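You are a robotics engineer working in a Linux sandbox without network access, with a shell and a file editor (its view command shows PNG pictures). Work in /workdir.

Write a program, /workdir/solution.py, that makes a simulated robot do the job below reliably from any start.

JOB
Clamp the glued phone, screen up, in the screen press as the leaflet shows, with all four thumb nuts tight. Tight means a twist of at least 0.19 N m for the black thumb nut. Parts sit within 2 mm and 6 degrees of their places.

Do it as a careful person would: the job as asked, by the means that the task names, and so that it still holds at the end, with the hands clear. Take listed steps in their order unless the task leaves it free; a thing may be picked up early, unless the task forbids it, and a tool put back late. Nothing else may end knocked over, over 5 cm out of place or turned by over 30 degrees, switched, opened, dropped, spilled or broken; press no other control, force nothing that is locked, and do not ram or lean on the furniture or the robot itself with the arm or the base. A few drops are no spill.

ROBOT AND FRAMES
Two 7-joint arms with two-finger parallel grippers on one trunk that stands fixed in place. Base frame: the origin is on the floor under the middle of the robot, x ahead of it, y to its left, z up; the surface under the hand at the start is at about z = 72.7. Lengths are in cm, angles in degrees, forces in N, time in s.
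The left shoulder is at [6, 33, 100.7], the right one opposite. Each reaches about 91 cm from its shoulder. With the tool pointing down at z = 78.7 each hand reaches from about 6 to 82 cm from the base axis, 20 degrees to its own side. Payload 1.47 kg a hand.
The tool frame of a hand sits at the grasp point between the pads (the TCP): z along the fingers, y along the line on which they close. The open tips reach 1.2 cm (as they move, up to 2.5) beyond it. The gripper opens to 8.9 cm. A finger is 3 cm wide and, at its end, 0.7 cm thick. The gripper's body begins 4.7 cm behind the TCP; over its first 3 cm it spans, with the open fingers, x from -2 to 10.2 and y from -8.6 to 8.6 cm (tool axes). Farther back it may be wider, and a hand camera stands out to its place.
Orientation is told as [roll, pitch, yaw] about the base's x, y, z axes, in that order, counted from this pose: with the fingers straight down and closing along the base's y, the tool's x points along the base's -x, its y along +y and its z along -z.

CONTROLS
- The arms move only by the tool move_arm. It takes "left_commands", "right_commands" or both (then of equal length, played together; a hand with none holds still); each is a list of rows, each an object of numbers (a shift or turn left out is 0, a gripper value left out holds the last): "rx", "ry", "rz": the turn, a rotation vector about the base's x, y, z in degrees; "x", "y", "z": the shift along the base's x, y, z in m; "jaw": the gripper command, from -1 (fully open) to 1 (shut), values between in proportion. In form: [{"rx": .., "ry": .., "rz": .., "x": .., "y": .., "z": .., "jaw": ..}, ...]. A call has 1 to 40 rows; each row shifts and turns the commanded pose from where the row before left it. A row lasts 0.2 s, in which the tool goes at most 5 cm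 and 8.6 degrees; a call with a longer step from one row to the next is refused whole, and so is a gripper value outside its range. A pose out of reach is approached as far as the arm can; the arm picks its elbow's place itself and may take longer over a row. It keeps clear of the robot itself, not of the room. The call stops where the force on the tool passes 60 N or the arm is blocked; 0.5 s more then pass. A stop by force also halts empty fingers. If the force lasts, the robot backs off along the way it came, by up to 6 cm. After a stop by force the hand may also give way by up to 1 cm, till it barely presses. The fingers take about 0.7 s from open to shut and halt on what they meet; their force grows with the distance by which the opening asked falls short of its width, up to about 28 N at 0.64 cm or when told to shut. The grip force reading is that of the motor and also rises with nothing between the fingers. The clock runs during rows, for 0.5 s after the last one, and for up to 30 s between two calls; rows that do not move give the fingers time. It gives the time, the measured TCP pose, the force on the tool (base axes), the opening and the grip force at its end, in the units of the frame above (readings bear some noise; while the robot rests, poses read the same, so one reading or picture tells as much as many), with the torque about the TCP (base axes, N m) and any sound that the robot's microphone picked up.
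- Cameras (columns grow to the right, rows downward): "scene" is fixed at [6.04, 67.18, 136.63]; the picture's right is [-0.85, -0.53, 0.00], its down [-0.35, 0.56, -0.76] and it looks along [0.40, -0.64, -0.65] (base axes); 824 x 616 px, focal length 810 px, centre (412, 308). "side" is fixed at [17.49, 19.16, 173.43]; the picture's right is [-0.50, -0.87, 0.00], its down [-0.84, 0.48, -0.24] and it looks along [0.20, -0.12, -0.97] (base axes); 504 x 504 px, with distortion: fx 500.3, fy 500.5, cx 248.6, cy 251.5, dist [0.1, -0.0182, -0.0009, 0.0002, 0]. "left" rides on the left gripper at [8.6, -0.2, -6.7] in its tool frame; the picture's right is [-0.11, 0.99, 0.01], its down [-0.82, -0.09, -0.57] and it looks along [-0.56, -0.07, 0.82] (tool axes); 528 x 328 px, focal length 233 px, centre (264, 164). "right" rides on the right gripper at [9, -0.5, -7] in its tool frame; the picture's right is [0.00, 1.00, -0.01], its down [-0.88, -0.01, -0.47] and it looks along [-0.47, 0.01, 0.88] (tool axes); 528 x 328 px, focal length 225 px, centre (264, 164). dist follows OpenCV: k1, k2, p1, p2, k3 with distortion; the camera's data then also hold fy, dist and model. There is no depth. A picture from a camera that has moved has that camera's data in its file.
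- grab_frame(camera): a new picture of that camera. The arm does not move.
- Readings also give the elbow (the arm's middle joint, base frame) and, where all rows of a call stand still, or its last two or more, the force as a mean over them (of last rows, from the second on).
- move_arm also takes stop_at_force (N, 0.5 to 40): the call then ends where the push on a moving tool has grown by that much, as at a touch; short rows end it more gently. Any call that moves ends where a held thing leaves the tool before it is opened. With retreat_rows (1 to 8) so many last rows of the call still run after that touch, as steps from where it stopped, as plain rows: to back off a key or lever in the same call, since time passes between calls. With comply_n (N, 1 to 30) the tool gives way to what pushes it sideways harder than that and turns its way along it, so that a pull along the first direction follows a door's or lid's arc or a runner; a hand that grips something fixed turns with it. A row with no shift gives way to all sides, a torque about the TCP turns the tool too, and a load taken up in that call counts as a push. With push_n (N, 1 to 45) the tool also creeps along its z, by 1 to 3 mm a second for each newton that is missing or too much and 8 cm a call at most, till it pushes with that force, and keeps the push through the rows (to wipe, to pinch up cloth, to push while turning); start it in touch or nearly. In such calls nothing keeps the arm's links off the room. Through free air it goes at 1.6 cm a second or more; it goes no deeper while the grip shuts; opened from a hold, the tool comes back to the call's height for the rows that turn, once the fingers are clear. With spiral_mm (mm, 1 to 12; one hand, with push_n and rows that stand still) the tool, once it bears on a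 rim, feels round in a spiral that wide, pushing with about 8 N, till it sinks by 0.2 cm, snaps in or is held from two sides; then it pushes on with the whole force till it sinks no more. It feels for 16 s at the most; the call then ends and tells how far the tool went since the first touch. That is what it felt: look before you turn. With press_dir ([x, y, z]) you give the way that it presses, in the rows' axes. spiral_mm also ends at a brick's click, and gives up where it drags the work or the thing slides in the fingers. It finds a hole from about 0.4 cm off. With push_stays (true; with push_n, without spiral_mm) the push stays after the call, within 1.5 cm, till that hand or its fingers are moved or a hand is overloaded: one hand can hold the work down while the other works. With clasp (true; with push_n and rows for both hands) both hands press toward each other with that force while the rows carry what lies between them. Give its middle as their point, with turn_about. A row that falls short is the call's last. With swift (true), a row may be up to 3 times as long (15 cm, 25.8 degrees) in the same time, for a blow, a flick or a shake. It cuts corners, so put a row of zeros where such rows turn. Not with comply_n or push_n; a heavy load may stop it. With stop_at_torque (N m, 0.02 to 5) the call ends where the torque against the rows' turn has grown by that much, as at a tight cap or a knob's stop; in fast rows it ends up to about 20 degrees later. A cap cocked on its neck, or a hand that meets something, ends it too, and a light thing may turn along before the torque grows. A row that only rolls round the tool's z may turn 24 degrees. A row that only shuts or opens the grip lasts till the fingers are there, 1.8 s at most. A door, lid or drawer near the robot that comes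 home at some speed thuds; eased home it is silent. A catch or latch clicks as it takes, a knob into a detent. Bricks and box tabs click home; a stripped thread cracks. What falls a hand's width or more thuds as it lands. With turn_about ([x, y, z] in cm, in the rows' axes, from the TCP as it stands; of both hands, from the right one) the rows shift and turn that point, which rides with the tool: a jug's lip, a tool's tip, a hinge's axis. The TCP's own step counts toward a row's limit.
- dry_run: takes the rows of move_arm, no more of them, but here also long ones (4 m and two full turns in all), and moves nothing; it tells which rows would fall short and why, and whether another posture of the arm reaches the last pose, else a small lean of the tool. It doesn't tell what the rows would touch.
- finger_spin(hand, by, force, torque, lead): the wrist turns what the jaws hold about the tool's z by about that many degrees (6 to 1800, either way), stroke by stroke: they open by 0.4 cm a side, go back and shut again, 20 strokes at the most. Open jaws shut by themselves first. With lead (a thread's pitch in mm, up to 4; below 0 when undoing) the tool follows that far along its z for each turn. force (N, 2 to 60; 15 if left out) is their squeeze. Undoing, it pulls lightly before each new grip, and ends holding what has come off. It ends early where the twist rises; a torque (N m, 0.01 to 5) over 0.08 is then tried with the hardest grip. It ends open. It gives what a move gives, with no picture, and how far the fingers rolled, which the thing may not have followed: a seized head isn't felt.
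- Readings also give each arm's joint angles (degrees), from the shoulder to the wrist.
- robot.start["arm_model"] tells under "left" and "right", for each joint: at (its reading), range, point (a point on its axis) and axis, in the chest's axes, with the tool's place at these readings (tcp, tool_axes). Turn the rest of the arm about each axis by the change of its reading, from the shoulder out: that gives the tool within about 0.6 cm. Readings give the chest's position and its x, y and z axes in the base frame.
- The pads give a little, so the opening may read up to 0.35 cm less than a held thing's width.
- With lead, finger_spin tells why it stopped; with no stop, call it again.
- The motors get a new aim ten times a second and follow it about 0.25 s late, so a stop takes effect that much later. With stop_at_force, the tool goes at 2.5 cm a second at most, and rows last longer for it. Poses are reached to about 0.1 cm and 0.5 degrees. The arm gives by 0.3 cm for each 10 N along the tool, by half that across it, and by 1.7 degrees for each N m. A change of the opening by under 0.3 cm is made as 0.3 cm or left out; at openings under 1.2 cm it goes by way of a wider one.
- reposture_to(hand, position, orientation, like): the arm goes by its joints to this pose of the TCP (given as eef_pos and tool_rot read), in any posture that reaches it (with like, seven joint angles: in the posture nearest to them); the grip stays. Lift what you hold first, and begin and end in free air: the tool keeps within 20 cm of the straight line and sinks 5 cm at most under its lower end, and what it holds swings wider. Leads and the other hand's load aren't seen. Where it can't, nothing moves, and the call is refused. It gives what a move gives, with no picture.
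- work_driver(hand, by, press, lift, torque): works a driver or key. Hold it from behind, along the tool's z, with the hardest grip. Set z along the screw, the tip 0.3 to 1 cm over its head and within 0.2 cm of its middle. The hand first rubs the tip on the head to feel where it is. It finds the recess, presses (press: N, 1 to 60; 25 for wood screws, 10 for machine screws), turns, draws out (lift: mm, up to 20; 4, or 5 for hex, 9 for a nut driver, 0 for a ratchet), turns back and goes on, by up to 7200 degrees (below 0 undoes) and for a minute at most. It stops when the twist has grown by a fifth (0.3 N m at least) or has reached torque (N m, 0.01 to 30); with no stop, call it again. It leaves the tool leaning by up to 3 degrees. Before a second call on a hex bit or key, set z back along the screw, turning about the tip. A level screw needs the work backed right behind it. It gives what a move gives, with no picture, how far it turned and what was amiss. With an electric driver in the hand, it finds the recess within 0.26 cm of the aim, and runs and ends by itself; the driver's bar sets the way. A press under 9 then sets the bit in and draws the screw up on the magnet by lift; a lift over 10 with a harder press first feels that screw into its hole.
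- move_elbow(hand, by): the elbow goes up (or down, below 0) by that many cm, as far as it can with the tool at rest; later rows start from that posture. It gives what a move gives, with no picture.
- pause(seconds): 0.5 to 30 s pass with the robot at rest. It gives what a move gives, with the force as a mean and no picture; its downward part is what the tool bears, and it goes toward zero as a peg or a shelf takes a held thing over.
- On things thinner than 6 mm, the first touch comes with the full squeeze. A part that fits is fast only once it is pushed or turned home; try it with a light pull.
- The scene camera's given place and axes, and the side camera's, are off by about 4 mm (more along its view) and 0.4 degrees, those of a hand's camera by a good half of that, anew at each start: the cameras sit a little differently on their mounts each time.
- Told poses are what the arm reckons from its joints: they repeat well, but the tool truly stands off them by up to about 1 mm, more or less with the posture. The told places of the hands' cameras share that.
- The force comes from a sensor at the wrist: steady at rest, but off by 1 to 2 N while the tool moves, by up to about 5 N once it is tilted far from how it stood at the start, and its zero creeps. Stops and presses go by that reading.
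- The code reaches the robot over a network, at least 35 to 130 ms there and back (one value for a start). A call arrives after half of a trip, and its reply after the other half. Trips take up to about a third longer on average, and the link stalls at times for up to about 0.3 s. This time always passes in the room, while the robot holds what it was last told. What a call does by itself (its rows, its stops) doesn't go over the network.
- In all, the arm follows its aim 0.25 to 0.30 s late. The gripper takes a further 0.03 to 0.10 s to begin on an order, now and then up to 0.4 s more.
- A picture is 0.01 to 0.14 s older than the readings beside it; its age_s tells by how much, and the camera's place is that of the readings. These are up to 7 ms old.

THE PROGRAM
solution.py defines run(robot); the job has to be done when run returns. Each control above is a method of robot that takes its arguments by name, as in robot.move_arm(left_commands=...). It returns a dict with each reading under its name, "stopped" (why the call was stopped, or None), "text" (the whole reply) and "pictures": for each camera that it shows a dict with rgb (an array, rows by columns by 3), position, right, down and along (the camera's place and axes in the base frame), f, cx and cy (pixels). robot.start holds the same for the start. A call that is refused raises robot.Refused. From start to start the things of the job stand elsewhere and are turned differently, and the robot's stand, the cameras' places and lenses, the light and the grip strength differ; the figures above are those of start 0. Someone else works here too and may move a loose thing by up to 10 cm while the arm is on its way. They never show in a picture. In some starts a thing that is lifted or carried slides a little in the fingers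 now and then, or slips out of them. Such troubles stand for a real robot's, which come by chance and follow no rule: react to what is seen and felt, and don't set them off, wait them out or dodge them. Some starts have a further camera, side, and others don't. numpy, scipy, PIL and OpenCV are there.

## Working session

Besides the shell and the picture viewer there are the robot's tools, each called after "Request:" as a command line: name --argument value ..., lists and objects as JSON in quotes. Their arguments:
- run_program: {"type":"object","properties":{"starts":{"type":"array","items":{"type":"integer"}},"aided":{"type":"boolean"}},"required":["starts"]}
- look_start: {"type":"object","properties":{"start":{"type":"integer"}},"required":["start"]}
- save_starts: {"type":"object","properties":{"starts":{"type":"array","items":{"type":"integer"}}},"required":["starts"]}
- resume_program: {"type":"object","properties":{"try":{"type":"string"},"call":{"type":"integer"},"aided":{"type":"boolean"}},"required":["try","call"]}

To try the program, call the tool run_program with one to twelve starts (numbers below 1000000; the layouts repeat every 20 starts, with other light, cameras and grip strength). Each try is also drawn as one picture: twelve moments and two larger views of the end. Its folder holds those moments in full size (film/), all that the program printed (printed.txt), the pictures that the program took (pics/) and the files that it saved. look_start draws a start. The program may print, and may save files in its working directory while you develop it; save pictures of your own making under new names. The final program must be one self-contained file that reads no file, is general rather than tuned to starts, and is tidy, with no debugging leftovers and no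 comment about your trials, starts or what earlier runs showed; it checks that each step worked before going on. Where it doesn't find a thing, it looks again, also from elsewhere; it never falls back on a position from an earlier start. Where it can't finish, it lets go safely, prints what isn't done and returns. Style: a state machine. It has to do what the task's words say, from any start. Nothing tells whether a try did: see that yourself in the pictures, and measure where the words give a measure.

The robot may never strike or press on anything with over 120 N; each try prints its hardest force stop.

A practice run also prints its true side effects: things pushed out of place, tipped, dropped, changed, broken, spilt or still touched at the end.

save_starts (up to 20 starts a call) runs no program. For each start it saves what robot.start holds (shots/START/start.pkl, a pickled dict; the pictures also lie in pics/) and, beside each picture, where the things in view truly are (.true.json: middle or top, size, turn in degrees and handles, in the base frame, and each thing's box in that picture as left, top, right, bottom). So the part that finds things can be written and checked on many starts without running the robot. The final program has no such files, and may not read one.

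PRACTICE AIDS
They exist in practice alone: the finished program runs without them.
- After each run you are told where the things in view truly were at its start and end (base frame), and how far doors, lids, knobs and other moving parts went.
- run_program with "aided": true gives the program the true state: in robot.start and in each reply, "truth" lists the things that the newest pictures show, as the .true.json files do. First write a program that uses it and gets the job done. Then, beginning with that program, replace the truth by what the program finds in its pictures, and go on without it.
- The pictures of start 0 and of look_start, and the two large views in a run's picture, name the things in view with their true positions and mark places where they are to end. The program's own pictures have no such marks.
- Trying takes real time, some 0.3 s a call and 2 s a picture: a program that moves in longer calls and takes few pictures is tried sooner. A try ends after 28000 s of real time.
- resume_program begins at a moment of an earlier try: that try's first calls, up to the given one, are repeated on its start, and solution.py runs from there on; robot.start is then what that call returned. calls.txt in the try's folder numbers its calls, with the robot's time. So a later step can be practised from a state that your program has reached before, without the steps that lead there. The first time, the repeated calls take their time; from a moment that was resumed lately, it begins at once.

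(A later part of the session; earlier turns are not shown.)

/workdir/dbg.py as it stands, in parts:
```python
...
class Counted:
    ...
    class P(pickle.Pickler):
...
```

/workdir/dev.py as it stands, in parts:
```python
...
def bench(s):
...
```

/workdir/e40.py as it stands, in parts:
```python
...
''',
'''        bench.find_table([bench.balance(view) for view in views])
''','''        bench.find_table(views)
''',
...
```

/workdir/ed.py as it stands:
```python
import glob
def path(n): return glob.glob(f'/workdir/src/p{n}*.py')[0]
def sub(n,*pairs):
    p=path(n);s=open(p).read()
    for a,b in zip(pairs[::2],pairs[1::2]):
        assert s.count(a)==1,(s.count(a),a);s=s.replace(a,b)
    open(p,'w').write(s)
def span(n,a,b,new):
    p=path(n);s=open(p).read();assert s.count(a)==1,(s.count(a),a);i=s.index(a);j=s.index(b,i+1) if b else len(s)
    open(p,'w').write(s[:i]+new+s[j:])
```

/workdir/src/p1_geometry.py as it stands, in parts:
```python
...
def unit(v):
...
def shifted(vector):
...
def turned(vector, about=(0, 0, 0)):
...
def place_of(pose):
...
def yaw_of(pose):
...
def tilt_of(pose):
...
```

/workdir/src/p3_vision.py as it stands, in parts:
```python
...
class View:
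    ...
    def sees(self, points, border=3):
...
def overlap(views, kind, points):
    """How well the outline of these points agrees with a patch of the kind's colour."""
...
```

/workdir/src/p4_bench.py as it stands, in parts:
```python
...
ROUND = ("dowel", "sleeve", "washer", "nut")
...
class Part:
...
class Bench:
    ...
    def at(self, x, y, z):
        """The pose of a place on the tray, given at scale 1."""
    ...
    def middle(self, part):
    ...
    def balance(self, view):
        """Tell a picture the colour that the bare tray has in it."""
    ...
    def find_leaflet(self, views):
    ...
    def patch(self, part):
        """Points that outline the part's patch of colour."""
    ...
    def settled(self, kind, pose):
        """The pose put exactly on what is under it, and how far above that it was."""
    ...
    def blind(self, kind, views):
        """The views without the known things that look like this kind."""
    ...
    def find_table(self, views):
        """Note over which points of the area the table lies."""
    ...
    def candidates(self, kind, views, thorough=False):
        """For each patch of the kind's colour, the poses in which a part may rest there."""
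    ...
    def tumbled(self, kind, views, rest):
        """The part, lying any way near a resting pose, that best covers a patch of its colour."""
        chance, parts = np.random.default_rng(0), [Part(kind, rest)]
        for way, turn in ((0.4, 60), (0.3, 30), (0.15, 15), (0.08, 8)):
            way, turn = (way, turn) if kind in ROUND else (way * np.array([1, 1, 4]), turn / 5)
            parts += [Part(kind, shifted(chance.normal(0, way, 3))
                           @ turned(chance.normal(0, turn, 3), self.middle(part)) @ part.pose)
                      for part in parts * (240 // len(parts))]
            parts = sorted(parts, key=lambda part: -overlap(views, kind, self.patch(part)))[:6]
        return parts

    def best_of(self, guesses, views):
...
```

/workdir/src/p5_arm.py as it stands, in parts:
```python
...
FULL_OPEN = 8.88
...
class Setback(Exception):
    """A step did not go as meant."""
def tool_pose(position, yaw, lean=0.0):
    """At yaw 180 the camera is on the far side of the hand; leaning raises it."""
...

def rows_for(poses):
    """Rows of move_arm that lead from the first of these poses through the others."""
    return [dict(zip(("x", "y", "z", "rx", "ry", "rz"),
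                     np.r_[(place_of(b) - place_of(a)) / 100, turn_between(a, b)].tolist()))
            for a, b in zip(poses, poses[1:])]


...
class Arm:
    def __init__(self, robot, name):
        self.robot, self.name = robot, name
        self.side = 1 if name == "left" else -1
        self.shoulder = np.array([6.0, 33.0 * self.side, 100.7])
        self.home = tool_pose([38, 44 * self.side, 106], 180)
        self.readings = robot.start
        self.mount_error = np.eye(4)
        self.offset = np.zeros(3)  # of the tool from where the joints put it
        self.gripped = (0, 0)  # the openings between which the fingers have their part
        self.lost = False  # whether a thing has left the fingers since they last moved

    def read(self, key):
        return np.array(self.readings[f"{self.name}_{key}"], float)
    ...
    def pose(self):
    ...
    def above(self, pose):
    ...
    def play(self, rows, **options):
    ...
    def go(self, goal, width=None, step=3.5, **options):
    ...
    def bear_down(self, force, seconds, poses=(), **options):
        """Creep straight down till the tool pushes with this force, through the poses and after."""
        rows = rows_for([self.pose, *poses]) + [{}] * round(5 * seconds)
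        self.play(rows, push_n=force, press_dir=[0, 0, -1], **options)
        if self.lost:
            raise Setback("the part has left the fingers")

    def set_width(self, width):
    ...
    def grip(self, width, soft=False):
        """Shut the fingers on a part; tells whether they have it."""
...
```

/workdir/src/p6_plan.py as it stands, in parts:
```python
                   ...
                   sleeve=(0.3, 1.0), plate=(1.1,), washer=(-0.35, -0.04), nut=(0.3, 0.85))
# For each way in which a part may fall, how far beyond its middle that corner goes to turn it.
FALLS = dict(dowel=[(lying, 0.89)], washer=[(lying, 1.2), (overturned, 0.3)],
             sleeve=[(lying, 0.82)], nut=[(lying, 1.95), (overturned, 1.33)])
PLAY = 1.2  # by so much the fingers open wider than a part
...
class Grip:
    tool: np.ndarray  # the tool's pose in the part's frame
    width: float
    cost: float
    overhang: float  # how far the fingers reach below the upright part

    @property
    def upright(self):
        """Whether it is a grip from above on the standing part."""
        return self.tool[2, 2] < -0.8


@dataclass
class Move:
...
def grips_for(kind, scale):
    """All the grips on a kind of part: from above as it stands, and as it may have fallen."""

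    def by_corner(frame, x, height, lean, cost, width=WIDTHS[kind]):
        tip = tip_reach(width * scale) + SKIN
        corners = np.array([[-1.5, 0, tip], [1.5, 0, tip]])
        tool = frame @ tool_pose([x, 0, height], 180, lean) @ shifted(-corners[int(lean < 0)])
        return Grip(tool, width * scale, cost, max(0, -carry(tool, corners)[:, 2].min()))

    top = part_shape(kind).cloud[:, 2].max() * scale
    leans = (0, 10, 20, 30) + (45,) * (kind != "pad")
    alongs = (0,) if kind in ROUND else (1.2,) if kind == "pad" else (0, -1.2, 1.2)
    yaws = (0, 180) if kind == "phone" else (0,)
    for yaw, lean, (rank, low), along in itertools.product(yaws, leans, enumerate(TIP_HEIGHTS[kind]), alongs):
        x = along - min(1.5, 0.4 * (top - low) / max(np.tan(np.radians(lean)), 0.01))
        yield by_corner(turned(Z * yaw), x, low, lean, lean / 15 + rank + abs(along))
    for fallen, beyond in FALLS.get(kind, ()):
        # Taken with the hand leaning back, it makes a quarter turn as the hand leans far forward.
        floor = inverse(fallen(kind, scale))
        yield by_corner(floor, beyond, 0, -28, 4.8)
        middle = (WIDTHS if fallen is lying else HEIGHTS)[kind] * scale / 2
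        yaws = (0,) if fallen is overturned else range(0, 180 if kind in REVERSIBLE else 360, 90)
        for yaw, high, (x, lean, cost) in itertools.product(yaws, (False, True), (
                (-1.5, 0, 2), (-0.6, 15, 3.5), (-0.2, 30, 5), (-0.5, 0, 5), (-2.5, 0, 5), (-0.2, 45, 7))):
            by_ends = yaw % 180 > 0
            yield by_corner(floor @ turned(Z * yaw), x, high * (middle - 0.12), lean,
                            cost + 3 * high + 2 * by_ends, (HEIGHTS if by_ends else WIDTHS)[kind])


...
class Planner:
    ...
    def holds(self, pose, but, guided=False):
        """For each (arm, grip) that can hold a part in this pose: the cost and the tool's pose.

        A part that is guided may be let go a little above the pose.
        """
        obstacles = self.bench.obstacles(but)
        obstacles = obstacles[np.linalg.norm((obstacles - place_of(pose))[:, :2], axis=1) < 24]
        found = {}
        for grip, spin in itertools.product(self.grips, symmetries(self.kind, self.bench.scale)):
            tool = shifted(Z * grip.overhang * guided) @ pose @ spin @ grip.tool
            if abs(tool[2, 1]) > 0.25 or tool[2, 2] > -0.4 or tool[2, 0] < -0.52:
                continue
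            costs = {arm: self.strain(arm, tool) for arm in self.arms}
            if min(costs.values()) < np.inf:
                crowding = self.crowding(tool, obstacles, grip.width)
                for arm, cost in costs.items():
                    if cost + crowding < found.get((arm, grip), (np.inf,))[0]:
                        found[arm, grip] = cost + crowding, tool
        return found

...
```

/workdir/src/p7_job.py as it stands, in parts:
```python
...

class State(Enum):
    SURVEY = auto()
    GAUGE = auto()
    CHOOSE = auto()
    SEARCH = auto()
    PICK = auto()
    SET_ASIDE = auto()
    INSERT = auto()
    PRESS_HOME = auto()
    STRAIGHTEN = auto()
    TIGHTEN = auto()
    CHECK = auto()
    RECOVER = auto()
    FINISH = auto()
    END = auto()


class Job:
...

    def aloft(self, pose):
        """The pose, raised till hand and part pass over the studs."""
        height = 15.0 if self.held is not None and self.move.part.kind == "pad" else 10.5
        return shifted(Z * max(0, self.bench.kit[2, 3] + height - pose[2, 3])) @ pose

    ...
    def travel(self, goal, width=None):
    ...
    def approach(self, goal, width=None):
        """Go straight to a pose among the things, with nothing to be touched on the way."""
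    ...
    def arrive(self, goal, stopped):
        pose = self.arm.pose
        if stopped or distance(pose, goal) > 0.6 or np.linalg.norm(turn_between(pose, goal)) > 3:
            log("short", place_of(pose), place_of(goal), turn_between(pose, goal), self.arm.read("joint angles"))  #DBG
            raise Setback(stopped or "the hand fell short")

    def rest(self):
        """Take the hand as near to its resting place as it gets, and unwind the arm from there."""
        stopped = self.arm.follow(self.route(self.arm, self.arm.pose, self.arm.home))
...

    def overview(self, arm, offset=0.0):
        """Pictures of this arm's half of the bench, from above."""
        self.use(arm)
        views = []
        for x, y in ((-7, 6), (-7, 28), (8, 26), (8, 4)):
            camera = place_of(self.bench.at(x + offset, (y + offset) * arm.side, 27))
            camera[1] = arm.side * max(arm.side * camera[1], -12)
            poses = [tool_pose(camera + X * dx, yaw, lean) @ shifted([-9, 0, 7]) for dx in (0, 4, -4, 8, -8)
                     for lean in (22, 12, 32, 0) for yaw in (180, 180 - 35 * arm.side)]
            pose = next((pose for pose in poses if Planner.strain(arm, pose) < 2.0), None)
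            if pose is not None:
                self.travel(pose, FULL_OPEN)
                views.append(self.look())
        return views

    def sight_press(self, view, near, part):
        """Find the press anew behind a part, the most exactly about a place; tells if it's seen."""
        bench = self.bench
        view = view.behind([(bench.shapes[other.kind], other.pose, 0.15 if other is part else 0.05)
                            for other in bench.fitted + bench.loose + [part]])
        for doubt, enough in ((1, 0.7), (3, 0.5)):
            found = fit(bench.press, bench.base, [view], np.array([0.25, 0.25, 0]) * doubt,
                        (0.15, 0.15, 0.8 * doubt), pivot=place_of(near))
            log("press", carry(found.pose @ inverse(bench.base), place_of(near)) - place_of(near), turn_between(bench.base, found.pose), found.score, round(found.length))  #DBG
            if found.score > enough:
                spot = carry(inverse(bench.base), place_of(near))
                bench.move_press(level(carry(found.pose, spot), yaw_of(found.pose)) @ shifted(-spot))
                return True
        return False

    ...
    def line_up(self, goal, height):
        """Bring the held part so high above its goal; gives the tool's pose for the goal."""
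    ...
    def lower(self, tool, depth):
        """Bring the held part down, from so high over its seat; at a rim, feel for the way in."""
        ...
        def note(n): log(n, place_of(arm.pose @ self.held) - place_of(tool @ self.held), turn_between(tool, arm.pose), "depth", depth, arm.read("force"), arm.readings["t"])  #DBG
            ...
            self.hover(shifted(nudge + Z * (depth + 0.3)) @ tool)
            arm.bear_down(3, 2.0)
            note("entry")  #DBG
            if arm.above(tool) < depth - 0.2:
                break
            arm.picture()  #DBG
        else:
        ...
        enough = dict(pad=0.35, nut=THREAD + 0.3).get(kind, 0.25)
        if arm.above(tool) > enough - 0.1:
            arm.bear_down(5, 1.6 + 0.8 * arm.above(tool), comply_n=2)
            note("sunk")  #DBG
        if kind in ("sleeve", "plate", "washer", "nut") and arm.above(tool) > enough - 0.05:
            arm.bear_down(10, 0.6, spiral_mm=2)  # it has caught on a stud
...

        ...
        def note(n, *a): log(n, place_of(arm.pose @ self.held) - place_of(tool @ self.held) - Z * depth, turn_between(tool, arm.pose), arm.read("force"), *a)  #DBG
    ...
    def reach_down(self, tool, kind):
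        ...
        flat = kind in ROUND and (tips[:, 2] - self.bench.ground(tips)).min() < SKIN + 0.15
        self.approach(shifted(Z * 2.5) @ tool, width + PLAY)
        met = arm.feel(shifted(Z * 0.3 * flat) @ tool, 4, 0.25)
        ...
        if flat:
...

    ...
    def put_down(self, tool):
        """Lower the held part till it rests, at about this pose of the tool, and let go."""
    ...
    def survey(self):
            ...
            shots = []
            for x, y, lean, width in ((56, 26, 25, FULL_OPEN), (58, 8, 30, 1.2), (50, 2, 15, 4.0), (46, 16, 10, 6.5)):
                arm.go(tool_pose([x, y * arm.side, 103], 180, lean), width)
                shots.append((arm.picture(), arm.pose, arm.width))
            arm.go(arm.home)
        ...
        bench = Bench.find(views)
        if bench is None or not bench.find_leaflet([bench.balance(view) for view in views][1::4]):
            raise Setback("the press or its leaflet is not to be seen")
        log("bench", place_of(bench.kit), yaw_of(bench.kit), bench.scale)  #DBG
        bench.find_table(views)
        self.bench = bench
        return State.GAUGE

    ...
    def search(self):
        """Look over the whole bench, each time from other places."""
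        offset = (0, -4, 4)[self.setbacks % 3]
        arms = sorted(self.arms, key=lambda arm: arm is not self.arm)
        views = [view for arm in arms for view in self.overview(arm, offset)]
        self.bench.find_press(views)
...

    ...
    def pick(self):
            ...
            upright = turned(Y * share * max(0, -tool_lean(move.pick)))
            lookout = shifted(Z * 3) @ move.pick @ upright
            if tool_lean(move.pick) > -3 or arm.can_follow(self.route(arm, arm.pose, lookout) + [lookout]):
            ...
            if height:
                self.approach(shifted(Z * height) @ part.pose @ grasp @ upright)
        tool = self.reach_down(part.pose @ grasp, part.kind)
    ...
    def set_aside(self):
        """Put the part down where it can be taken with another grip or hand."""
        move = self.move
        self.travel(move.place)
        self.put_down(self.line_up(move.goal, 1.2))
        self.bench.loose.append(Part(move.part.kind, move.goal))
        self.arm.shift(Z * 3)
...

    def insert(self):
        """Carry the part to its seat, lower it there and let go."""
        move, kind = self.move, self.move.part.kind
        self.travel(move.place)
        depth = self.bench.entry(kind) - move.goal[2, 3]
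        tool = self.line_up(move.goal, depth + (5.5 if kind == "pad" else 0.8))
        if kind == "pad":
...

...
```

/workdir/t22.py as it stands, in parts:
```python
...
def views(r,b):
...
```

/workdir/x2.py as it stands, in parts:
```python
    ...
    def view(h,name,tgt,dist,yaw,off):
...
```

```bash
cd /workdir && cat src/p3_vision.py; cat t42.py t22.py t53.py
```

```text
# ---------------------------------------------------------------- pictures

class View:
    """A picture with its camera's pose, and the things known to stand in its way."""

    def __init__(self, picture, pose=None):
        rgb = picture["rgb"]
        self.pose = camera_pose(picture) if pose is None else pose
        self.focal = picture["f"]
        self.centre = np.array([picture["cx"], picture["cy"]]) - 0.5
        self.size = np.array(rgb.shape[1::-1])
        if "dist" in picture:
            ideal = np.diag([self.focal, self.focal, 1.0])
            ideal[:2, 2] = self.centre
            lens = ideal.copy()
            lens[1, 1] = picture["fy"]
            rgb = cv2.undistort(rgb, lens, np.array(picture["dist"], float), None, ideal)
        self.image = cv2.GaussianBlur(rgb.astype(np.float32), (0, 0), 0.6)
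        steps = np.linalg.norm(np.diff(self.image[::4], axis=1), axis=2)
        self.grain = 0.7 + np.median(steps)
        self.covers = []  # (shape, pose, margin)
        self.grey = np.full(3, 140.0)  # the tray's colour in this picture
        self._features = {}

    def project(self, points):
        local = carry(inverse(self.pose), points)
        return local[:, :2] / np.maximum(local[:, 2:], 1e-3) * self.focal + self.centre

    def sees(self, points, border=3):
        pixels = self.project(points)
        seen = ((pixels > border) & (pixels < self.size - 1 - border)).all(1)
        for shape, pose, margin in self.covers:
            into = inverse(pose)
            seen[seen] = ~shape.hides(carry(into, points[seen]), (into @ self.pose)[:3, 3], margin)
        return seen

    @cached_property
    def clear(self):
        """A picture that is 1 where nothing known stands in the way, else 0."""
        columns, rows = (np.arange(1.5, n, 4) for n in self.size)
        rays = (lattice(rows, columns)[:, ::-1] - self.centre) / self.focal
        seen = self.sees(carry(self.pose, 100 * np.c_[rays, np.ones(len(rays))]), border=2)
        return cv2.resize(seen.reshape(len(rows), -1).astype(np.float32), self.size)

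    def without(self, outlines):
        """The same view, blind within the outline of each set of points."""
        view = copy.copy(self)
        view.clear = self.clear.copy()
        for points in outlines:
            ahead = points[carry(inverse(self.pose), points)[:, 2] > 2]
            if len(ahead):
                hull = cv2.convexHull(self.project(ahead).round().astype(np.int32))
                cv2.fillConvexPoly(view.clear, hull, 0)
                cv2.polylines(view.clear, [hull], True, 0, 4)
        return view

    def behind(self, covers):
        """The same view, with more things known to stand in its way."""
        view = copy.copy(self)
        view.covers = self.covers + covers
        return view

    def colours(self, points):
        """The colours at those of the points that are in sight."""
        pixels = self.project(points[self.sees(points)]).round().astype(int)
        return self.image[pixels[:, 1], pixels[:, 0]]

    def feature(self, kind):
        if kind not in self._features:
            self._features[kind] = likeness(kind, self.image, self.grey)
        return self._features[kind]


def camera_pose(picture):
    pose = shifted(picture["position"])
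    axes = np.array([picture["right"], picture["down"], picture["along"]]).T
    pose[:3, :3] = Rotation.from_matrix(axes).as_matrix()
    return pose


def sample(image, pixels):
    pixels = np.ascontiguousarray(pixels, np.float32)
    return cv2.remap(image, pixels, None, cv2.INTER_CUBIC, borderMode=cv2.BORDER_REPLICATE)


def likeness(kind, colours, grey):
    """How much colours look like a kind of thing: about 0 on the tray, 1 on the thing."""
    r, g, b = np.moveaxis(np.log((colours + 8) / (grey + 8)).astype(np.float32), -1, 0)
    if kind == "sleeve":
        return np.clip((r - g - 0.25) / 0.55, 0, 1.5)
    if kind == "dowel":
        return np.clip((np.minimum(r, g + 0.1) - b) / 0.6 - 3 * np.maximum(r - g - 0.5, 0), 0, 1.5)
    if kind == "mould":
        return np.clip(np.minimum(b - r - 0.2, 4 * (b - g) + 0.2) / 0.6, 0, 1.5)
    if kind == "table":
        return np.clip(np.minimum(g - r, 2 * (g - b) + 0.6) / 0.25, -0.5, 2.5)
    if kind == "washer":
        return np.clip((r + np.clip(r - b, -0.1, 0.2)) / 0.35, -1.5, 3)
    return -np.maximum(np.maximum(r, g), b) / 0.8


@dataclass
class Fit:
    pose: np.ndarray
    scale: float = 1.0
    score: float = 0.0  # the share of the edges in sight that the pictures bear out
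    length: float = 0.0  # of the edges in sight, in pixels


class Profiles:
    """The strength of a picture's edges across each visible edge of a posed shape."""

    def __init__(self, view, shape, pose, scale, pivot, span, kind):
        eye = (inverse(pose) @ view.pose)[:3, 3] / scale
        edges = shape.edges_from(eye, view.focal) * scale
        edges = edges[view.sees(carry(pose, edges[:, :3]))]
        self.count = len(edges)
        if not self.count:
            return
        points = carry(pose, edges[:, :3])
        pixels = view.project(points)
        along = (view.project(carry(pose, edges[:, :3] + 0.01 * edges[:, 3:])) - pixels) * 100
        self.length = np.minimum(np.linalg.norm(along, axis=1), 3.0)
        along = unit(along)
        self.across = along[:, ::-1] * [1, -1]
        self.step = 0.25 if span < 6 else 0.5
        gap = int(1 / self.step)
        offsets = np.arange(-np.ceil(span) - 0.5, np.ceil(span) + 0.6, self.step)
        self.offsets = offsets[gap // 2:-gap // 2]
        spots = pixels[:, None] + offsets[:, None] * self.across[:, None]
        image = view.image if kind is None else 70 * view.feature(kind)
        values = np.atleast_3d(sum(sample(image, spots + k * along[:, None]) for k in (-1, 0, 1)))
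        self.slope = np.linalg.norm(values[:, gap:] - values[:, :-gap], axis=2) / 3 / view.grain
        local = carry(inverse(view.pose), points)
        moves = np.c_[self.across, -(self.across * local[:, :2]).sum(1) / local[:, 2]]
        moves = moves * view.focal / local[:, 2:] @ view.pose[:3, :3].T
        self.jacobian = np.c_[moves, np.radians(np.cross(points - pivot, moves)),
                              (moves * (points - place_of(pose))).sum(1)]

    def merit(self, changes, blur):
        """How well the edges would meet after each of these changes of the pose."""
        strength = cv2.GaussianBlur(self.slope ** 2 / (self.slope ** 2 + 25), (31, 1), blur)
        column = (self.jacobian @ changes.T - self.offsets[0]) / self.step
        column = np.clip(column.round().astype(int), 0, len(self.offsets) - 1)
        return self.length @ np.take_along_axis(strength, column, 1)

    def nearest(self, width):
        """For each sample the offset of the likeliest edge, and how distinct that is."""
        slope, rows = self.slope, np.arange(self.count)
        peaks = (slope[:, 1:-1] >= slope[:, 2:]) & (slope[:, 1:-1] >= slope[:, :-2])
        rank = peaks * slope[:, 1:-1] * np.exp(-0.5 * (self.offsets[1:-1] / width) ** 2)
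        best = rank.argmax(1) + 1
        a, b, c = (slope[rows, best + k] for k in (-1, 0, 1))
        between = np.clip(0.5 * (a - c) / np.minimum(a - 2 * b + c, -1e-6), -1, 1)
        return self.offsets[best] + self.step * between, np.clip((b - 0.9) / 1.3, 0, 1)


def fit(shape, guess, views, shift, swing, kind=None, stretch=0.0, axes=np.eye(3),
        pivot=None, slack=0.25, noise=0.5):
    """Fit a shape's edges to pictures.

    shift, swing (along and about the axes) and stretch tell how far off the guess may be.
    kind names the colour that guides the first, coarse search. Each of several pictures
    may be off as a whole by slack pixels. shape may be a list, one for each picture.
    """
    shapes = shape if isinstance(shape, list) else [shape] * len(views)
    if pivot is None:
        pivot = carry(guess, shapes[0].middle)
    basis = np.zeros((7, 7))
    basis[:3, :3], basis[3:6, 3:6], basis[6, 6] = axes * shift, axes * swing, stretch

    def posed(state):
        change = basis @ state[:7]
        return shifted(change[:3]) @ turned(change[3:6], pivot) @ guess, 1 + change[6]

    def measure(state, span, colour):
        found = [Profiles(v, s, *posed(state), pivot, span, colour) for v, s in zip(views, shapes)]
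        return [(i, p) for i, p in enumerate(found) if p.count]

    state = np.zeros(7 + 2 * len(views))
    profiles = measure(state, 2, None)
    if not profiles:
        return Fit(guess)
    doubt = max(np.linalg.norm(p.jacobian @ basis, axis=1).mean() for _, p in profiles)
    trials = np.random.default_rng(0).normal(size=(700, 7))
    trials[0], breadth = 0, 1.2
    while doubt * breadth > 1.0:
        changes = trials * breadth
        profiles = measure(state, np.clip(3 * doubt * breadth, 6, 45), kind)
        merit = sum(p.merit(changes @ basis.T, 1 + 0.4 * doubt * breadth) for _, p in profiles)
        merit = merit * (1 - 0.01 * ((state[:7] + changes)[:, basis.any(0)] ** 2).sum(1))
        state[:7] += changes[merit.argmax()]
        breadth *= 0.4
    for width, colour in ((2.0, kind), (1.5, kind), (1.2, None), (0.9, None), (0.9, None)):
        rows = []
        for i, p in measure(state, 5, colour):
            jacobian = np.zeros((p.count, len(state)))
            jacobian[:, :7] = p.jacobian @ basis
            jacobian[:, 7 + 2 * i:9 + 2 * i] = p.across * slack * (len(views) > 1)
            rows.append(np.c_[np.transpose(p.nearest(width)), p.length, jacobian])
        if not rows:
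            return Fit(guess)
        rows = np.vstack(rows)
        (offset, distinct, length), jacobian = rows[:, :3].T, rows[:, 3:]
        offset = offset + jacobian[:, :7] @ state[:7]
        for tolerance in width * np.array([1.0, 0.7, 0.5, 0.4]):
            miss = offset - jacobian @ state
            weight = distinct * length / 3 / noise ** 2 / (1 + (miss / tolerance) ** 2)
            normal = jacobian.T @ (jacobian * weight[:, None]) + np.eye(len(state))
            state = np.linalg.solve(normal, jacobian.T @ (weight * offset))
    met = np.clip(1.5 - np.abs(offset - jacobian @ state), 0, 1)
    return Fit(*posed(state), (met * distinct) @ length / length.sum(), length.sum())


def chart_of(views, kind, points):
    """How much each of a grid of points looks like a kind of thing in the pictures."""
    total, weights = np.zeros((2,) + points.shape[:2], np.float32)
    for view in views:
        pixels = view.project(points.reshape(-1, 3)).reshape(*points.shape[:2], 2).clip(-9, 9999)
        look = place_of(view.pose) - points
        weight = (sample(view.clear, pixels) > 0.9) * (look[..., 2] / (look ** 2).sum(2)) ** 3
        total += weight * sample(view.feature(kind), pixels)
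        weights += weight
    return total / np.maximum(weights, 1e-20)


def stands_out(chart, box, yaw, band, cell):
    """For each cell, how much a box there (a disc, without hy) differs from the band round it."""
    mx, my, hx, hy = box
    reach = int((np.hypot(abs(mx) + hx, abs(my) + hy) + band) / cell) + 1
    rows, columns = np.mgrid[-reach:reach + 1, -reach:reach + 1] * cell
    c, s = np.cos(np.radians(yaw)), np.sin(np.radians(yaw))
    x, y = c * rows + s * columns - mx, c * columns - s * rows - my
    out = np.maximum(np.abs(x) - hx, np.abs(y) - hy) if hy else np.hypot(x, y) - hx
    inner, outer = (out < 0) & (out > -2 * band), (out > 0.3 * band) & (out < band)

    def mean(cells):
        return cv2.filter2D(chart, -1, cells / cells.sum())

    if hy:
        return mean(inner) - mean(outer)
    sectors = [mean(outer & (x * a + y * b > 0.9 * np.hypot(x, y))) for a, b, _ in compass(8)]
    return mean(inner) - np.sort(sectors, axis=0)[5:7].mean(0)  # an edge doesn't pass for a disc


def peaks(scores, floor, apart, most):
    """(layer, row, column) of the highest places in a stack of charts."""
    best = scores.max(0)
    rows, columns = np.nonzero((best > floor) & (best >= cv2.dilate(best, np.ones((apart, apart)))))
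    order = np.argsort(-best[rows, columns])[:most]
    return [(scores[:, r, c].argmax(), r, c) for r, c in zip(rows[order], columns[order])]


def overlap(views, kind, points):
    """How well the outline of these points agrees with a patch of the kind's colour."""
    common, either = 0.0, 1e-6
    for view in views:
        pixels = view.project(points)
        band = int(0.5 * view.focal / np.linalg.norm(points[0] - place_of(view.pose))) + 1
        low = np.clip(pixels.min(0) - band - 1, 0, view.size).astype(int)
        high = np.clip(pixels.max(0) + band + 2, 0, view.size).astype(int)
        if (high - low).min() < 3 or np.abs(pixels).max() > 2000:
            continue
        hull = cv2.convexHull(((pixels - low) * 16).astype(np.int32))
        inner = cv2.fillConvexPoly(np.zeros((high - low)[::-1], np.uint8), hull, 1, shift=4)
        outer = cv2.dilate(inner, np.ones((2 * band + 1,) * 2)) - inner
        window = np.s_[low[1]:high[1], low[0]:high[0]]
        like, clear = view.feature(kind)[window], view.clear[window] > 0.9
        if (inner * clear).sum() > 10 and (outer * clear).sum() > 10:
            around = np.percentile(like[(outer > 0) & clear], 40)
            contrast = max(np.percentile(like[(inner > 0) & clear], 60) - around, 0.5)
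            patch = (like > around + contrast / 2) & clear
            common += (inner * patch).sum()
            either += (inner * clear).sum() + (outer * patch).sum()
    return common / either


from t22 import *
import sys
CASES=eval(sys.argv[1])
ims=[];L=[]
for r,b,k,c in CASES:
    job,V=views(r,b);B=job.bench;c=np.array(c)
    W=sorted([v for v in V if (np.abs(v.project(c[None])[0]-v.centre)<v.centre).all()],key=lambda v:np.linalg.norm(place_of(v.pose)-c))
    g=Part(k,level(c-Z*HEIGHTS[k]/2*B.scale,yaw_of(B.kit)));m=B.measure(g,B.blind(k,W[:3]))
    print(r,k,len(V),len(W),[bool(v.sees(c[None])[0]) for v in W],np.array(m.detail),m.quality,B.middle(m), 'cand',min(np.linalg.norm((place_of(x[0])-c)[:2]) for x in B.candidates(k,B.blind(k,V))))
    for v in (W+W[:1]*4)[:4]: ims.append(zoom(v,[],c,half=30 if k in ROUND else 100,k=4 if k in ROUND else 1.2));L.append(r[9:]+k)
montage(ims,'tmp/m.png',4,1.0,L)
from dev import *
def views(r,b):
    job=ckpt(r,b);F=[int(f[-8:-4]) for f in sorted(glob.glob(f'runs/{r}/v*.pkl'))]
    a=max(int(os.path.basename(f)[1:5]) for f in glob.glob(f'runs/{r}/c*SEARCH.pkl') if int(os.path.basename(f)[1:5])<b)
    return job,[viewat(job,r,c) for c in F if a<c<=b]
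CASES=[('034_start1',942,'nut',[62.6,-39.55,75.28]),('034_start12',416,'sleeve',[42.58,27.18,73.62]),('034_start13',49,'washer',[40.01,-29.21,75.16]),('034_start19',236,'pad',[65.91,18.65,73.74]),('034_start9',49,'dowel',[38.48,-15.4,73.42]),('034_start4',585,'washer',[62.4,-23.6,73.85]),('034_start7',150,'plate',[45.3,-27.46,74.79]),('034_start7',131,'sleeve',[31.4,39.6,74.58])]
if __name__=='__main__':
  ims=[];L=[]
  for r,b,k,c in CASES:
    job,V=views(r,b);B=job.bench;c=np.array(c)
    W=sorted([v for v in V if (np.abs(v.project(c[None])[0]-v.centre)<v.centre).all()],key=lambda v:np.linalg.norm(place_of(v.pose)-c))
    g=Part(k,level(c-Z*HEIGHTS[k]/2*B.scale,yaw_of(B.kit)));m=B.measure(g,B.blind(k,V))
    print(r,k,len(V),len(W),[bool(v.sees(c[None])[0]) for v in W],m.detail,m.quality,B.middle(m))
    for v in (W+W[:1]*3)[:3]: ims.append(zoom(v,[],c,half=30 if k in ROUND else 100,k=4 if k in ROUND else 1.2));L.append(r[9:]+k)
  montage(ims,'tmp/m.png',6,1.0,L)
from t22 import *
import sys
ims=[];L=[]
for r,b,c,half in eval(sys.argv[1]):
    job,V=views(r,b);c=np.array(c)
    W=sorted([v for v in V if v.sees(c[None],10)[0]],key=lambda v:np.linalg.norm(place_of(v.pose)-c))
    for v in (W+W[:1]*4)[:4]: ims.append(zoom(v,[],c,half=half,k=int(sys.argv[2])/2/half));L.append(r[9:]+f' {b}')
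montage(ims,'tmp/m.png',int(sys.argv[3]) if len(sys.argv)>3 else 4,1.0,L)
```

```bash
cd /workdir && python t53.py "[('043_start153',278,[50.8,-7.6,77],11)]" 330 4 2>&1 | tail -3
```

```text
(no output)
```

```bash
cd /workdir && python t53.py "[('043_start153',278,[50.8,-7.6,77],100)]" 330 4 2>&1 | tail -3; cat dev.py; ls runs/043_start153 | grep -v pkl; grep -i -A3 "mould" runs/043_start153/*.txt | grep -v log.txt | tail -8 | cut -c1-300
```

```text
import glob,pickle,json,os,sys,time
exec(''.join(open(f).read() for f in sorted(glob.glob('/workdir/src/p*.py'))))
exec(open('/workdir/dbg.py').read())
from montage import montage
np.set_printoptions(precision=2,suppress=True,linewidth=200)
def overlay(view,items,size=None,pad=12,k=2):
    P=[]
    for shape,pose in items:
        e=shape.edges_from((inverse(pose)@view.pose)[:3,3],view.focal);p=carry(pose,e[:,:3]);P.append(view.project(p[view.sees(p)]))
    im=np.clip(view.image[...,::-1],0,255).astype(np.uint8);lo=np.zeros(2)
    if size and len(P[0]):
        lo=np.maximum(P[0].min(0)-pad,0).astype(int);hi=(P[0].max(0)+pad).astype(int);im=im[lo[1]:hi[1],lo[0]:hi[0]]
    if size: k=size/max(im.shape)
    im=cv2.resize(im,None,fx=k,fy=k,interpolation=cv2.INTER_CUBIC)
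    for j,uv in enumerate(P):
        for q in (uv-lo+.5)*k: cv2.circle(im,(int(q[0]),int(q[1])),1 if k>3 else 0,[(0,255,255),(255,0,255),(0,255,0)][j%3],-1)
    return im
DOWN_=np.diag([-1.,1.,-1.,1.])
def toolpose(rd,h):
    p=shifted(rd[h+'_eef_pos']);p[:3,:3]=Rotation.from_euler('xyz',rd[h+'_tool_rot'],degrees=True).as_matrix();return p@DOWN_
def load(pattern):
    out=[]
    for f in sorted(glob.glob(pattern)):
        d=pickle.load(open(f,'rb'));(h,p),=d['pictures'].items();out.append((h,p,d['last']))
    return out
def calib(D):
    M=inverse(toolpose(D[0][2],D[0][0]))@camera_pose(D[0][1])
    F=fit([finger_outline(rd[h+'_width']) for h,p,rd in D],np.eye(4),[View(p,M) for h,p,rd in D],(0.15,0.15,0.3),0.15,axes=M[:3,:3],pivot=place_of(M),slack=0.1,noise=1.0)
    return inverse(M)@inverse(F.pose)@M
def mkviews(D,E):
    V=[]
    for h,p,rd in D:
        v=View(p,camera_pose(p)@E);v.covers.append((finger_shape(rd[h+'_width']),toolpose(rd,h),0.15));V.append(v)
    return V
def survey(s):
    V=[]
    for c in 'lr':
        D=load(f'runs/006_start{s}/{c}?.pkl');V+=mkviews(D,calib(D))
    return V
NAMES={'brass dowel':'dowel','blue mould':'mould','glued phone':'phone','foam pad':'pad','clear pressure plate':'plate','red stop sleeve':'sleeve','white washer':'washer','black thumb nut':'nut'}
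def truth(s):
    T={}
    for f in glob.glob(f'shots/{s}/pics/*.true.json'):
        for t in json.load(open(f))['things']:
            if t['name'] in NAMES: T[tuple(t['centre'])]=t
    return list(T.values())
def bench(s):
    V=survey(s);kit,sc=pickle.load(open(f'tmp/kit{s}.pkl','rb'))
    kit[2,3]={1:74.6,5:72.9,8:74.42,9:72.92,10:73.2,13:74.27}[s]+1.335*sc-.15
    k=fit(tray_shape().add(press_shape()).scaled(sc),kit,V,(.2,.2,0),(0,0,.3),stretch=.01,slack=1.)
    B=Bench(k.pose,sc*k.scale)
    for v in V: B.balance(v)
    return B,V
def log(*a): print(*a)
def ckpt(run,call):
    f=[f for f in sorted(glob.glob(f'runs/{run}/c[0-9]*.pkl')) if int(os.path.basename(f)[1:5])<=call][-1]
    return unpickle(f)[0]
def viewat(job,run,call):
    (h,p,rd),=load(f'runs/{run}/v{call:04d}.pkl');a=job.arms[h=='right'];a.readings=rd;job.arm=a
    return job.bench.balance(a.view_of(p,a.pose,a.width))
def zoom(v,items,centre,half=30,k=8):
    u=np.clip(v.project(np.array([centre]))[0].round().astype(int),half,v.size-half);im=cv2.resize(v.image[u[1]-half:u[1]+half,u[0]-half:u[0]+half,::-1].astype(np.uint8),None,fx=k,fy=k,interpolation=cv2.INTER_CUBIC)
    for j,(S,P) in enumerate(items):
        e=carry(P,S.edges_from((inverse(P)@v.pose)[:3,3],v.focal)[:,:3])
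        for w in (v.project(e[v.sees(e)])-u+half+.5)*k: cv2.circle(im,(int(w[0]),int(w[1])),1,[(0,255,255),(255,0,255),(0,255,0)][j%3],-1)
    return im
Arm.offset=np.zeros(3); Arm.lost=False
Bench.doubted=[]
calls.txt
film
film.png
log.txt
pics
printed.txt
solution.py
--
--
--
runs/043_start153/printed.txt:choose: no mould is to be seen
runs/043_start153/printed.txt:choose: no mould is to be seen
runs/043_start153/printed.txt:choose: no mould is to be seen
runs/043_start153/printed.txt:choose: no mould is to be seen
runs/043_start153/printed.txt:Not done: 1 x mould to fit, 1 x phone to fit, 1 x pad to fit, 4 x sleeve to fit, 1 x plate to fit, 4 x washer to fit, 4 x nut to fit.
```

View /workdir/tmp/m.png

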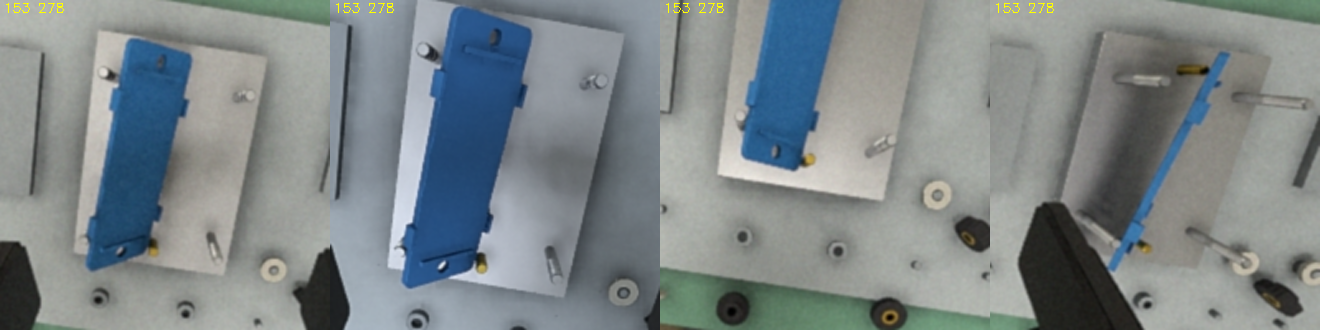

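```bash
cd /workdir && cp -r src src_bak7 && cat > e48.py <<'EOF'
from ed import *
sub(5,'''        self.lost = False  # whether a thing has left the fingers since they last moved
''','''        self.lost = False  # whether a thing has left the fingers since they last moved
        self.tare = 0.0  # the upward force that the sensor last told in free air
''','''self.play(rows, push_n=force, press_dir=[0, 0, -1], **options)
        if self.lost:
            raise Setback("the part has left the fingers")
''','''self.play(rows, push_n=min(force + self.tare, 45), press_dir=[0, 0, -1], **options)
        if self.lost:
            raise Setback("the part has left the fingers")

    def sink(self, goal, force, **options):
        """Creep down past the goal's height, unless the tool bears first; tells whether it did."""
        while self.above(goal) > 0:
            before = self.pose
            self.bear_down(force, 1.6 + 0.8 * self.above(goal), **options)
            if self.above(before) > -0.1 or self.read("force")[2] > self.tare + force / 2:
                break
        return self.above(goal) <= 0
''')
sub(7,'''            raise Setback(stopped or "the hand fell short")

    def rest''','''            raise Setback(stopped or "the hand fell short")
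        self.arm.tare = float(np.clip(self.arm.read("force")[2], 0, 5))

    def rest''',
'''            arm.bear_down(3, 2.0)
            note("entry")  #DBG
            if arm.above(tool) < depth - 0.2:
                break
''','''            if arm.sink(shifted(Z * (depth - 0.2)) @ tool, 3):
                note("entry")  #DBG
                break
            note("no entry")  #DBG
''',
'''        if arm.above(tool) > enough - 0.1:
            arm.bear_down(5, 1.6 + 0.8 * arm.above(tool), comply_n=2)
            note("sunk")  #DBG
''','''        arm.sink(shifted(Z * (enough - 0.1)) @ tool, 5, comply_n=2)
        note("sunk")  #DBG
''',
'''        arm.bear_down(3, 2.0)
        note("first", depth)''','''        arm.sink(shifted(Z * (depth - 0.2)) @ tool, 3)
        note("first", depth)''',
'''            if found.score > enough:
                spot''','''            if found.length < 60:  # all but hidden: nothing speaks against its known place
                return True
            if found.score > enough:
                spot''',
'''            for x, y, lean, width in ((56, 26, 25, FULL_OPEN), (58, 8, 30, 1.2), (50, 2, 15, 4.0), (46, 16, 10, 6.5)):
                arm.go(tool_pose([x, y * arm.side, 103], 180, lean), width)
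''','''            for x, y, lean, width in SURVEY_SHOTS:
                arm.go(tool_pose([x + self.offset, y * arm.side, 103], 180, lean), width)
''',
'''        if bench is None or not bench.find_leaflet([bench.balance(view) for view in views][1::4]):
''','''        ahead = views[1::len(SURVEY_SHOTS)] + views[2::len(SURVEY_SHOTS)]
        if bench is None or not bench.find_leaflet([bench.balance(view) for view in ahead]):
''',
'''        bench.find_table(views)
''','''        bench.find_table([bench.balance(view) for view in views])
''',
'''

class State(Enum):''','''# The first pictures: how far ahead and aside the hand is, how it leans and how wide it opens.
SURVEY_SHOTS = ((56, 26, 25, FULL_OPEN), (60, 16, 44, 2.5), (58, 8, 30, 1.2), (50, 2, 15, 4.0),
                (46, 16, 10, 6.5))


class State(Enum):''',
'''    def aloft(self, pose):''','''    @property
    def offset(self):
        """After a setback, the cameras look from so much farther on."""
        return (0, -4, 4)[self.setbacks % 3]

    def aloft(self, pose):''',
'''    def overview(self, arm, offset=0.0):''','''    def overview(self, arm):''',
'''self.bench.at(x + offset, (y + offset) * arm.side, 27)''','''self.bench.at(x + self.offset, (y + self.offset) * arm.side, 27)''',
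'''        """Look over the whole bench, each time from other places."""
        offset = (0, -4, 4)[self.setbacks % 3]
''','''        """Look over the whole bench."""
''',
'''self.overview(arm, offset)]''','''self.overview(arm)]''')
EOF
python e48.py && cat > t54.py <<'EOF'
from t22 import *
r='043_start153'
for b in (278,301,324):
    job,V=views(r,b);B=job.bench
    c=np.array([50.8,-7.6,78])
    W=B.blind('mould',V)
    C=list(B.candidates('mould',W,True))
    print(b,len(V),B.base[:3,3],[ (place_of(x[0]).round(1),round(yaw_of(x[0]))) for x in C])
EOF
python t54.py
```

```text
278 8 [50.88 -7.63 75.55] [(array([52. , -5.5, 75.5]), -8), (array([57.9, -1.1, 74.2]), 82), (array([ 55.2, -11.6,  75.5]), 72), (array([48.3,  0.8, 74.2]), 72), (array([45. , -9.6, 75.5]), 72)]
301 8 [50.88 -7.63 75.55] [(array([50.7, -5. , 75.5]), 162), (array([50.1, -7.5, 75.5]), 162), (array([55.9, -1.2, 74.2]), 82), (array([46.5,  1.3, 74.2]), 82)]
324 8 [50.88 -7.63 75.55] [(array([51.3, -5. , 75.5]), 162), (array([56.9, -1.2, 74.2]), 82), (array([47.1,  1.2, 74.2]), 82), (array([ 56.2, -10.4,  75.5]), 92), (array([ 55.3, -12.7,  75.5]), 82), (array([46.4, -8.4, 75.5]), 92)]
```

```bash
cd /workdir && cat > t54.py <<'EOF'
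from t22 import *
r='043_start153'
def tumbled(self, kind, views, rest, seed=0):
    chance, parts = np.random.default_rng(seed), [Part(kind, rest)]
    for way, turn in ((0.4, 60), (0.3, 30), (0.15, 15), (0.08, 8)):
        if kind not in ROUND: way, turn = way * np.array([1, 2, 4]), turn / np.array([2, 6, 10])
        parts += [Part(kind, part.pose @ shifted(chance.normal(0, way, 3)) @ turned(chance.normal(0, turn, 3), self.shapes[kind].middle))
                  for part in parts * (240 // len(parts))]
        parts = sorted(parts, key=lambda part: -overlap(views, kind, self.patch(part)))[:6]
    return parts
for b in (278,301,324):
    job,V=views(r,b);B=job.bench
    W=B.blind('mould',V)
    rest=list(B.candidates('mould',W,True))[0][-1]
    spot=place_of(rest)+Z
    for n in (3,4):
      close = sorted(W, key=lambda view: (not view.sees(spot[None], 12)[0], np.linalg.norm(place_of(view.pose) - spot)))[:n]
      for seed in range(3):
        t=time.time();P=tumbled(B,'mould',close,rest,seed);m=B.best_of(P,close)
        print(b,n,round(overlap(close,'mould',B.patch(P[0])),2),B.middle(P[0]),round(tilt_of(P[0].pose)),'|',B.middle(m),m.pose[:3,2],np.array(m.detail),round(m.quality,2),round(time.time()-t,1))
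EOF
python t54.py
```

```text
278 3 0.88 [52.33 -5.53 72.81] 44 | [51.84 -5.35 75.88] [0.02 0.5  0.87] [0.63 0.8 ] 0.39 1.7
278 3 0.9 [52.04 -5.35 74.09] 43 | [51.88 -5.62 75.3 ] [-0.21 -0.56  0.8 ] [0.71 0.82] 0.3 1.5
278 3 0.9 [52.02 -5.62 74.32] 48 | [51.76 -5.66 75.93] [-0.21 -0.6   0.77] [0.75 0.82] 0.56 1.6
278 4 0.84 [52.14 -5.54 74.07] 54 | [52.01 -5.58 74.41] [-0.25 -0.5   0.83] [0.61 0.7 ] 0.22 1.8
278 4 0.84 [51.99 -5.41 73.65] 52 | [51.76 -5.67 76.02] [-0.22 -0.6   0.77] [0.67 0.72] 0.45 1.9
278 4 0.84 [51.99 -5.6  74.93] 53 | [51.75 -5.67 76.03] [-0.22 -0.6   0.77] [0.67 0.72] 0.44 1.9
301 3 0.87 [51.27 -5.56 78.6 ] 58 | [51.19 -5.72 78.75] [-0.24 -0.71  0.66] [0.91 0.83] 0.82 1.9
301 3 0.82 [50.96 -5.68 77.79] 60 | [51.19 -5.72 78.75] [-0.24 -0.71  0.66] [0.9  0.82] 0.82 1.8
301 3 0.88 [51.16 -5.74 78.53] 56 | [51.19 -5.72 78.76] [-0.24 -0.71  0.66] [0.91 0.82] 0.82 1.8
301 4 0.84 [51.09 -5.76 78.35] 52 | [51.2  -5.74 78.76] [-0.24 -0.71  0.66] [0.91 0.82] 0.83 2.3
301 4 0.81 [50.72 -5.76 78.28] 54 | [51.19 -5.73 78.79] [-0.24 -0.71  0.66] [0.91 0.81] 0.83 2.3
301 4 0.85 [51.16 -5.68 78.29] 57 | [51.2  -5.73 78.76] [-0.24 -0.71  0.66] [0.91 0.82] 0.83 2.3
324 3 0.88 [51.75 -5.72 78.99] 58 | [51.19 -5.75 78.76] [-0.24 -0.72  0.65] [0.88 0.83] 0.78 1.9
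324 3 0.89 [51.04 -5.64 77.24] 57 | [51.19 -5.75 78.73] [-0.23 -0.72  0.65] [0.88 0.83] 0.77 1.8
324 3 0.9 [51.28 -5.7  78.3 ] 59 | [51.19 -5.75 78.75] [-0.24 -0.72  0.65] [0.88 0.83] 0.78 1.9
324 4 0.82 [51.27 -5.7  78.82] 55 | [51.19 -5.77 78.74] [-0.24 -0.72  0.66] [0.9 0.8] 0.81 2.4
324 4 0.84 [51.15 -5.77 78.13] 56 | [51.19 -5.77 78.74] [-0.24 -0.72  0.66] [0.9 0.8] 0.81 2.4
324 4 0.77 [51.19 -5.57 78.44] 54 | [51.19 -5.77 78.73] [-0.23 -0.72  0.66] [0.9 0.8] 0.81 2.4
```

```bash
cd /workdir && cat > e49.py <<'EOF'
from ed import *
span(4,'''        chance, parts = np.random.default_rng(0), [Part(kind, rest)]''','''            parts = sorted(parts, key=lambda part: -overlap(views, kind, self.patch(part)))[:6]''',
'''        chance, middle, small = np.random.default_rng(0), self.shapes[kind].middle, kind in ROUND
        ways, turns = ((0.4, 0.4, 0.4), (60, 60, 60)) if small else ((0.4, 0.8, 1.3), (30, 10, 6))
        parts = [Part(kind, rest)] + [Part(kind, shifted(Z * 3) @ rest)] * (not small)
        for share in (1, 0.6, 0.3, 0.15):
            parts += [Part(kind, part.pose @ shifted(share * chance.normal(0, ways))
                           @ turned(share * chance.normal(0, turns), middle))
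                      for part in parts * (240 // len(parts))]
''')
sub(6,'''            if abs(tool[2, 1]) > 0.25 or tool''','''            if abs(tool[2, 1]) > (0.25 if self.kind in ROUND else 0.85) or tool''',
'''# For each way in which a part may fall, how far beyond its middle that corner goes to turn it.
FALLS = dict(dowel=[(lying, 0.89)], washer=[(lying, 1.2), (overturned, 0.3)],
             sleeve=[(lying, 0.82)], nut=[(lying, 1.95), (overturned, 1.33)])''',
'''# For each way in which a part may fall: how far beyond its middle that corner goes to give it
# a quarter turn, and how far above the ground the part then has to be let go.
FALLS = dict(dowel=[(lying, 0.89, 0)], washer=[(lying, 1.2, 0), (overturned, 0.3, 0)],
             sleeve=[(lying, 0.82, 0)], nut=[(lying, 1.95, 0), (overturned, 1.0, 0.33)])''',
'''    overhang: float  # how far the fingers reach below the upright part
''','''    overhang: float  # how far the fingers reach below the upright part
    drop: float = 0.0  # and below the part that they have turned
''',
'''    for fallen, beyond in FALLS''','''    for fallen, beyond, drop in FALLS''',
'''yield by_corner(floor, beyond, 0, -28, 4.8)''','''yield replace(by_corner(floor, beyond, 0, -28, 4.8), drop=drop)''',
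'''            tool = shifted(Z * grip.overhang * guided) @ pose @ spin @ grip.tool
''','''            tool = pose @ spin @ grip.tool
            tool[2, 3] += grip.overhang if guided else grip.drop * (tool[2, 0] > 0)
''')
sub(5,'''def rows_for(poses):''','''def withdrawn(pose, way):
    """The tool's pose so much farther up, without a shift along the line on which it closes."""
    return shifted(way * unit(Z - pose[:3, 1] * pose[2, 1])) @ pose


def rows_for(poses):''')
sub(7,'''        self.approach(shifted(Z * 2.5) @ tool, width + PLAY)''','''        self.approach(withdrawn(tool, 2.5), width + PLAY)''',
'''lookout = shifted(Z * 3) @ move.pick @ upright''','''lookout = withdrawn(move.pick, 3) @ upright''',
'''self.approach(shifted(Z * height) @ part.pose @ grasp @ upright)''','''self.approach(withdrawn(part.pose @ grasp, height) @ upright)''',
'''        move = self.move
        self.travel(move.place)
        self.put_down(self.line_up(move.goal, 1.2))
        self.bench.loose.append(Part(move.part.kind, move.goal))''','''        move, kind = self.move, self.move.part.kind
        self.travel(move.place)
        self.put_down(self.line_up(move.goal, 1.2))
        self.bench.loose.append(Part(kind, self.bench.settled(kind, move.goal)[0]))''')
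EOF
python e49.py && cat t52.py && python t53.py "[('043_start141',200,[54.8,1.0,75.6],24)]" 240 4 2>&1 | tail -3; for s in 141 144 148 158; do grep -n "UPSET washer\|no washer" runs/043_start$s/log.txt | cut -c1-150; done
```

```text
from t22 import *
ims=[];L=[]
for r,b,c,ax in [('042_start121',192,[50.14,4.97,74.69],[-.88,.48]),('042_start124',177,[46.8,-3.4,73.26],[-.84,-.55]),('042_start124',195,[46.8,-3.4,73.26],[-.84,-.55]),('042_start138',187,[33.7,2.7,75.55],[-.9,.43]),('042_start138',205,[33.7,2.7,75.55],[-.9,.43])]:
    k='washer';job,V=views(r,b);B=job.bench;c=np.array(c);B.loose=[p for p in B.loose if p.kind not in ('washer','dowel')]
    W=sorted([v for v in V if v.sees(c[None],12)[0]],key=lambda v:np.linalg.norm(place_of(v.pose)-c))
    g=Part(k,level(c-Z*WIDTHS[k]/2*B.scale,heading(ax))@lying(k,B.scale));m=B.measure(g,B.blind(k,W[:3]))
    D=[np.linalg.norm((place_of(x[0])-c)[:2]) for x in B.candidates(k,B.blind(k,V),True)]
    print(r,b,np.array(m.detail),m.quality,B.middle(m),'cand',[(i,round(d,1)) for i,d in enumerate(D) if d<1.5],len(D))
    for v in (W+W[:1]*4)[:3]: ims.append(zoom(v,[],c,half=20,k=4));L.append(r[9:])
job,V=views('042_start133',171);B=job.bench;B.loose=[p for p in B.loose if p.kind not in ('washer','dowel')]
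for p in B.search('washer',V,True)[3:]:
    c=B.middle(p);print(c,p.detail,B.settled('washer',p.pose)[1]);W=sorted([v for v in V if v.sees(c[None],12)[0]],key=lambda v:np.linalg.norm(place_of(v.pose)-c))
    for v in (W+W[:1]*4)[:3]: ims.append(zoom(v,[(B.shapes['washer'],p.pose)],c,half=20,k=4));L.append('f')
montage(ims,'tmp/m.png',6,1.0,L)
58:[120] UPSET washer 0 lying right 3.074 [ 60.26 -21.82  75.45] to [54.96  0.82 75.52] [-0.82  0.57 -0.  ] -28.0
364:[597] SETBACK no washer is to be seen 
374:[621] SETBACK no washer is to be seen 
383:[644] SETBACK no washer is to be seen 
407:[700] SETBACK no washer is to be seen 
63:[128] UPSET washer 0 lying right 3.651 [ 62.53 -29.38  74.01] to [ 57.4  -14.32  74.09] [-0.73  0.69 -0.  ] -28.0
460:[754] SETBACK no washer is to be seen 
482:[807] SETBACK no washer is to be seen 
491:[830] SETBACK no washer is to be seen 
501:[854] SETBACK no washer is to be seen 
342:[567] SETBACK no washer is to be seen 
350:[589] SETBACK no washer is to be seen 
360:[613] SETBACK no washer is to be seen 
368:[635] SETBACK no washer is to be seen 
376:[657] SETBACK no washer is to be seen 
68:[137] UPSET washer 0 lying right 5.842 [ 37.83 -23.48  75.42] to [ 31.83 -13.98  75.49] [-0.74  0.67 -0.  ] -28.0
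346:[572] SETBACK no washer is to be seen 
356:[596] SETBACK no washer is to be seen 
364:[618] SETBACK no washer is to be seen 
373:[641] SETBACK no washer is to be seen 
383:[665] SETBACK no washer is to be seen 
```

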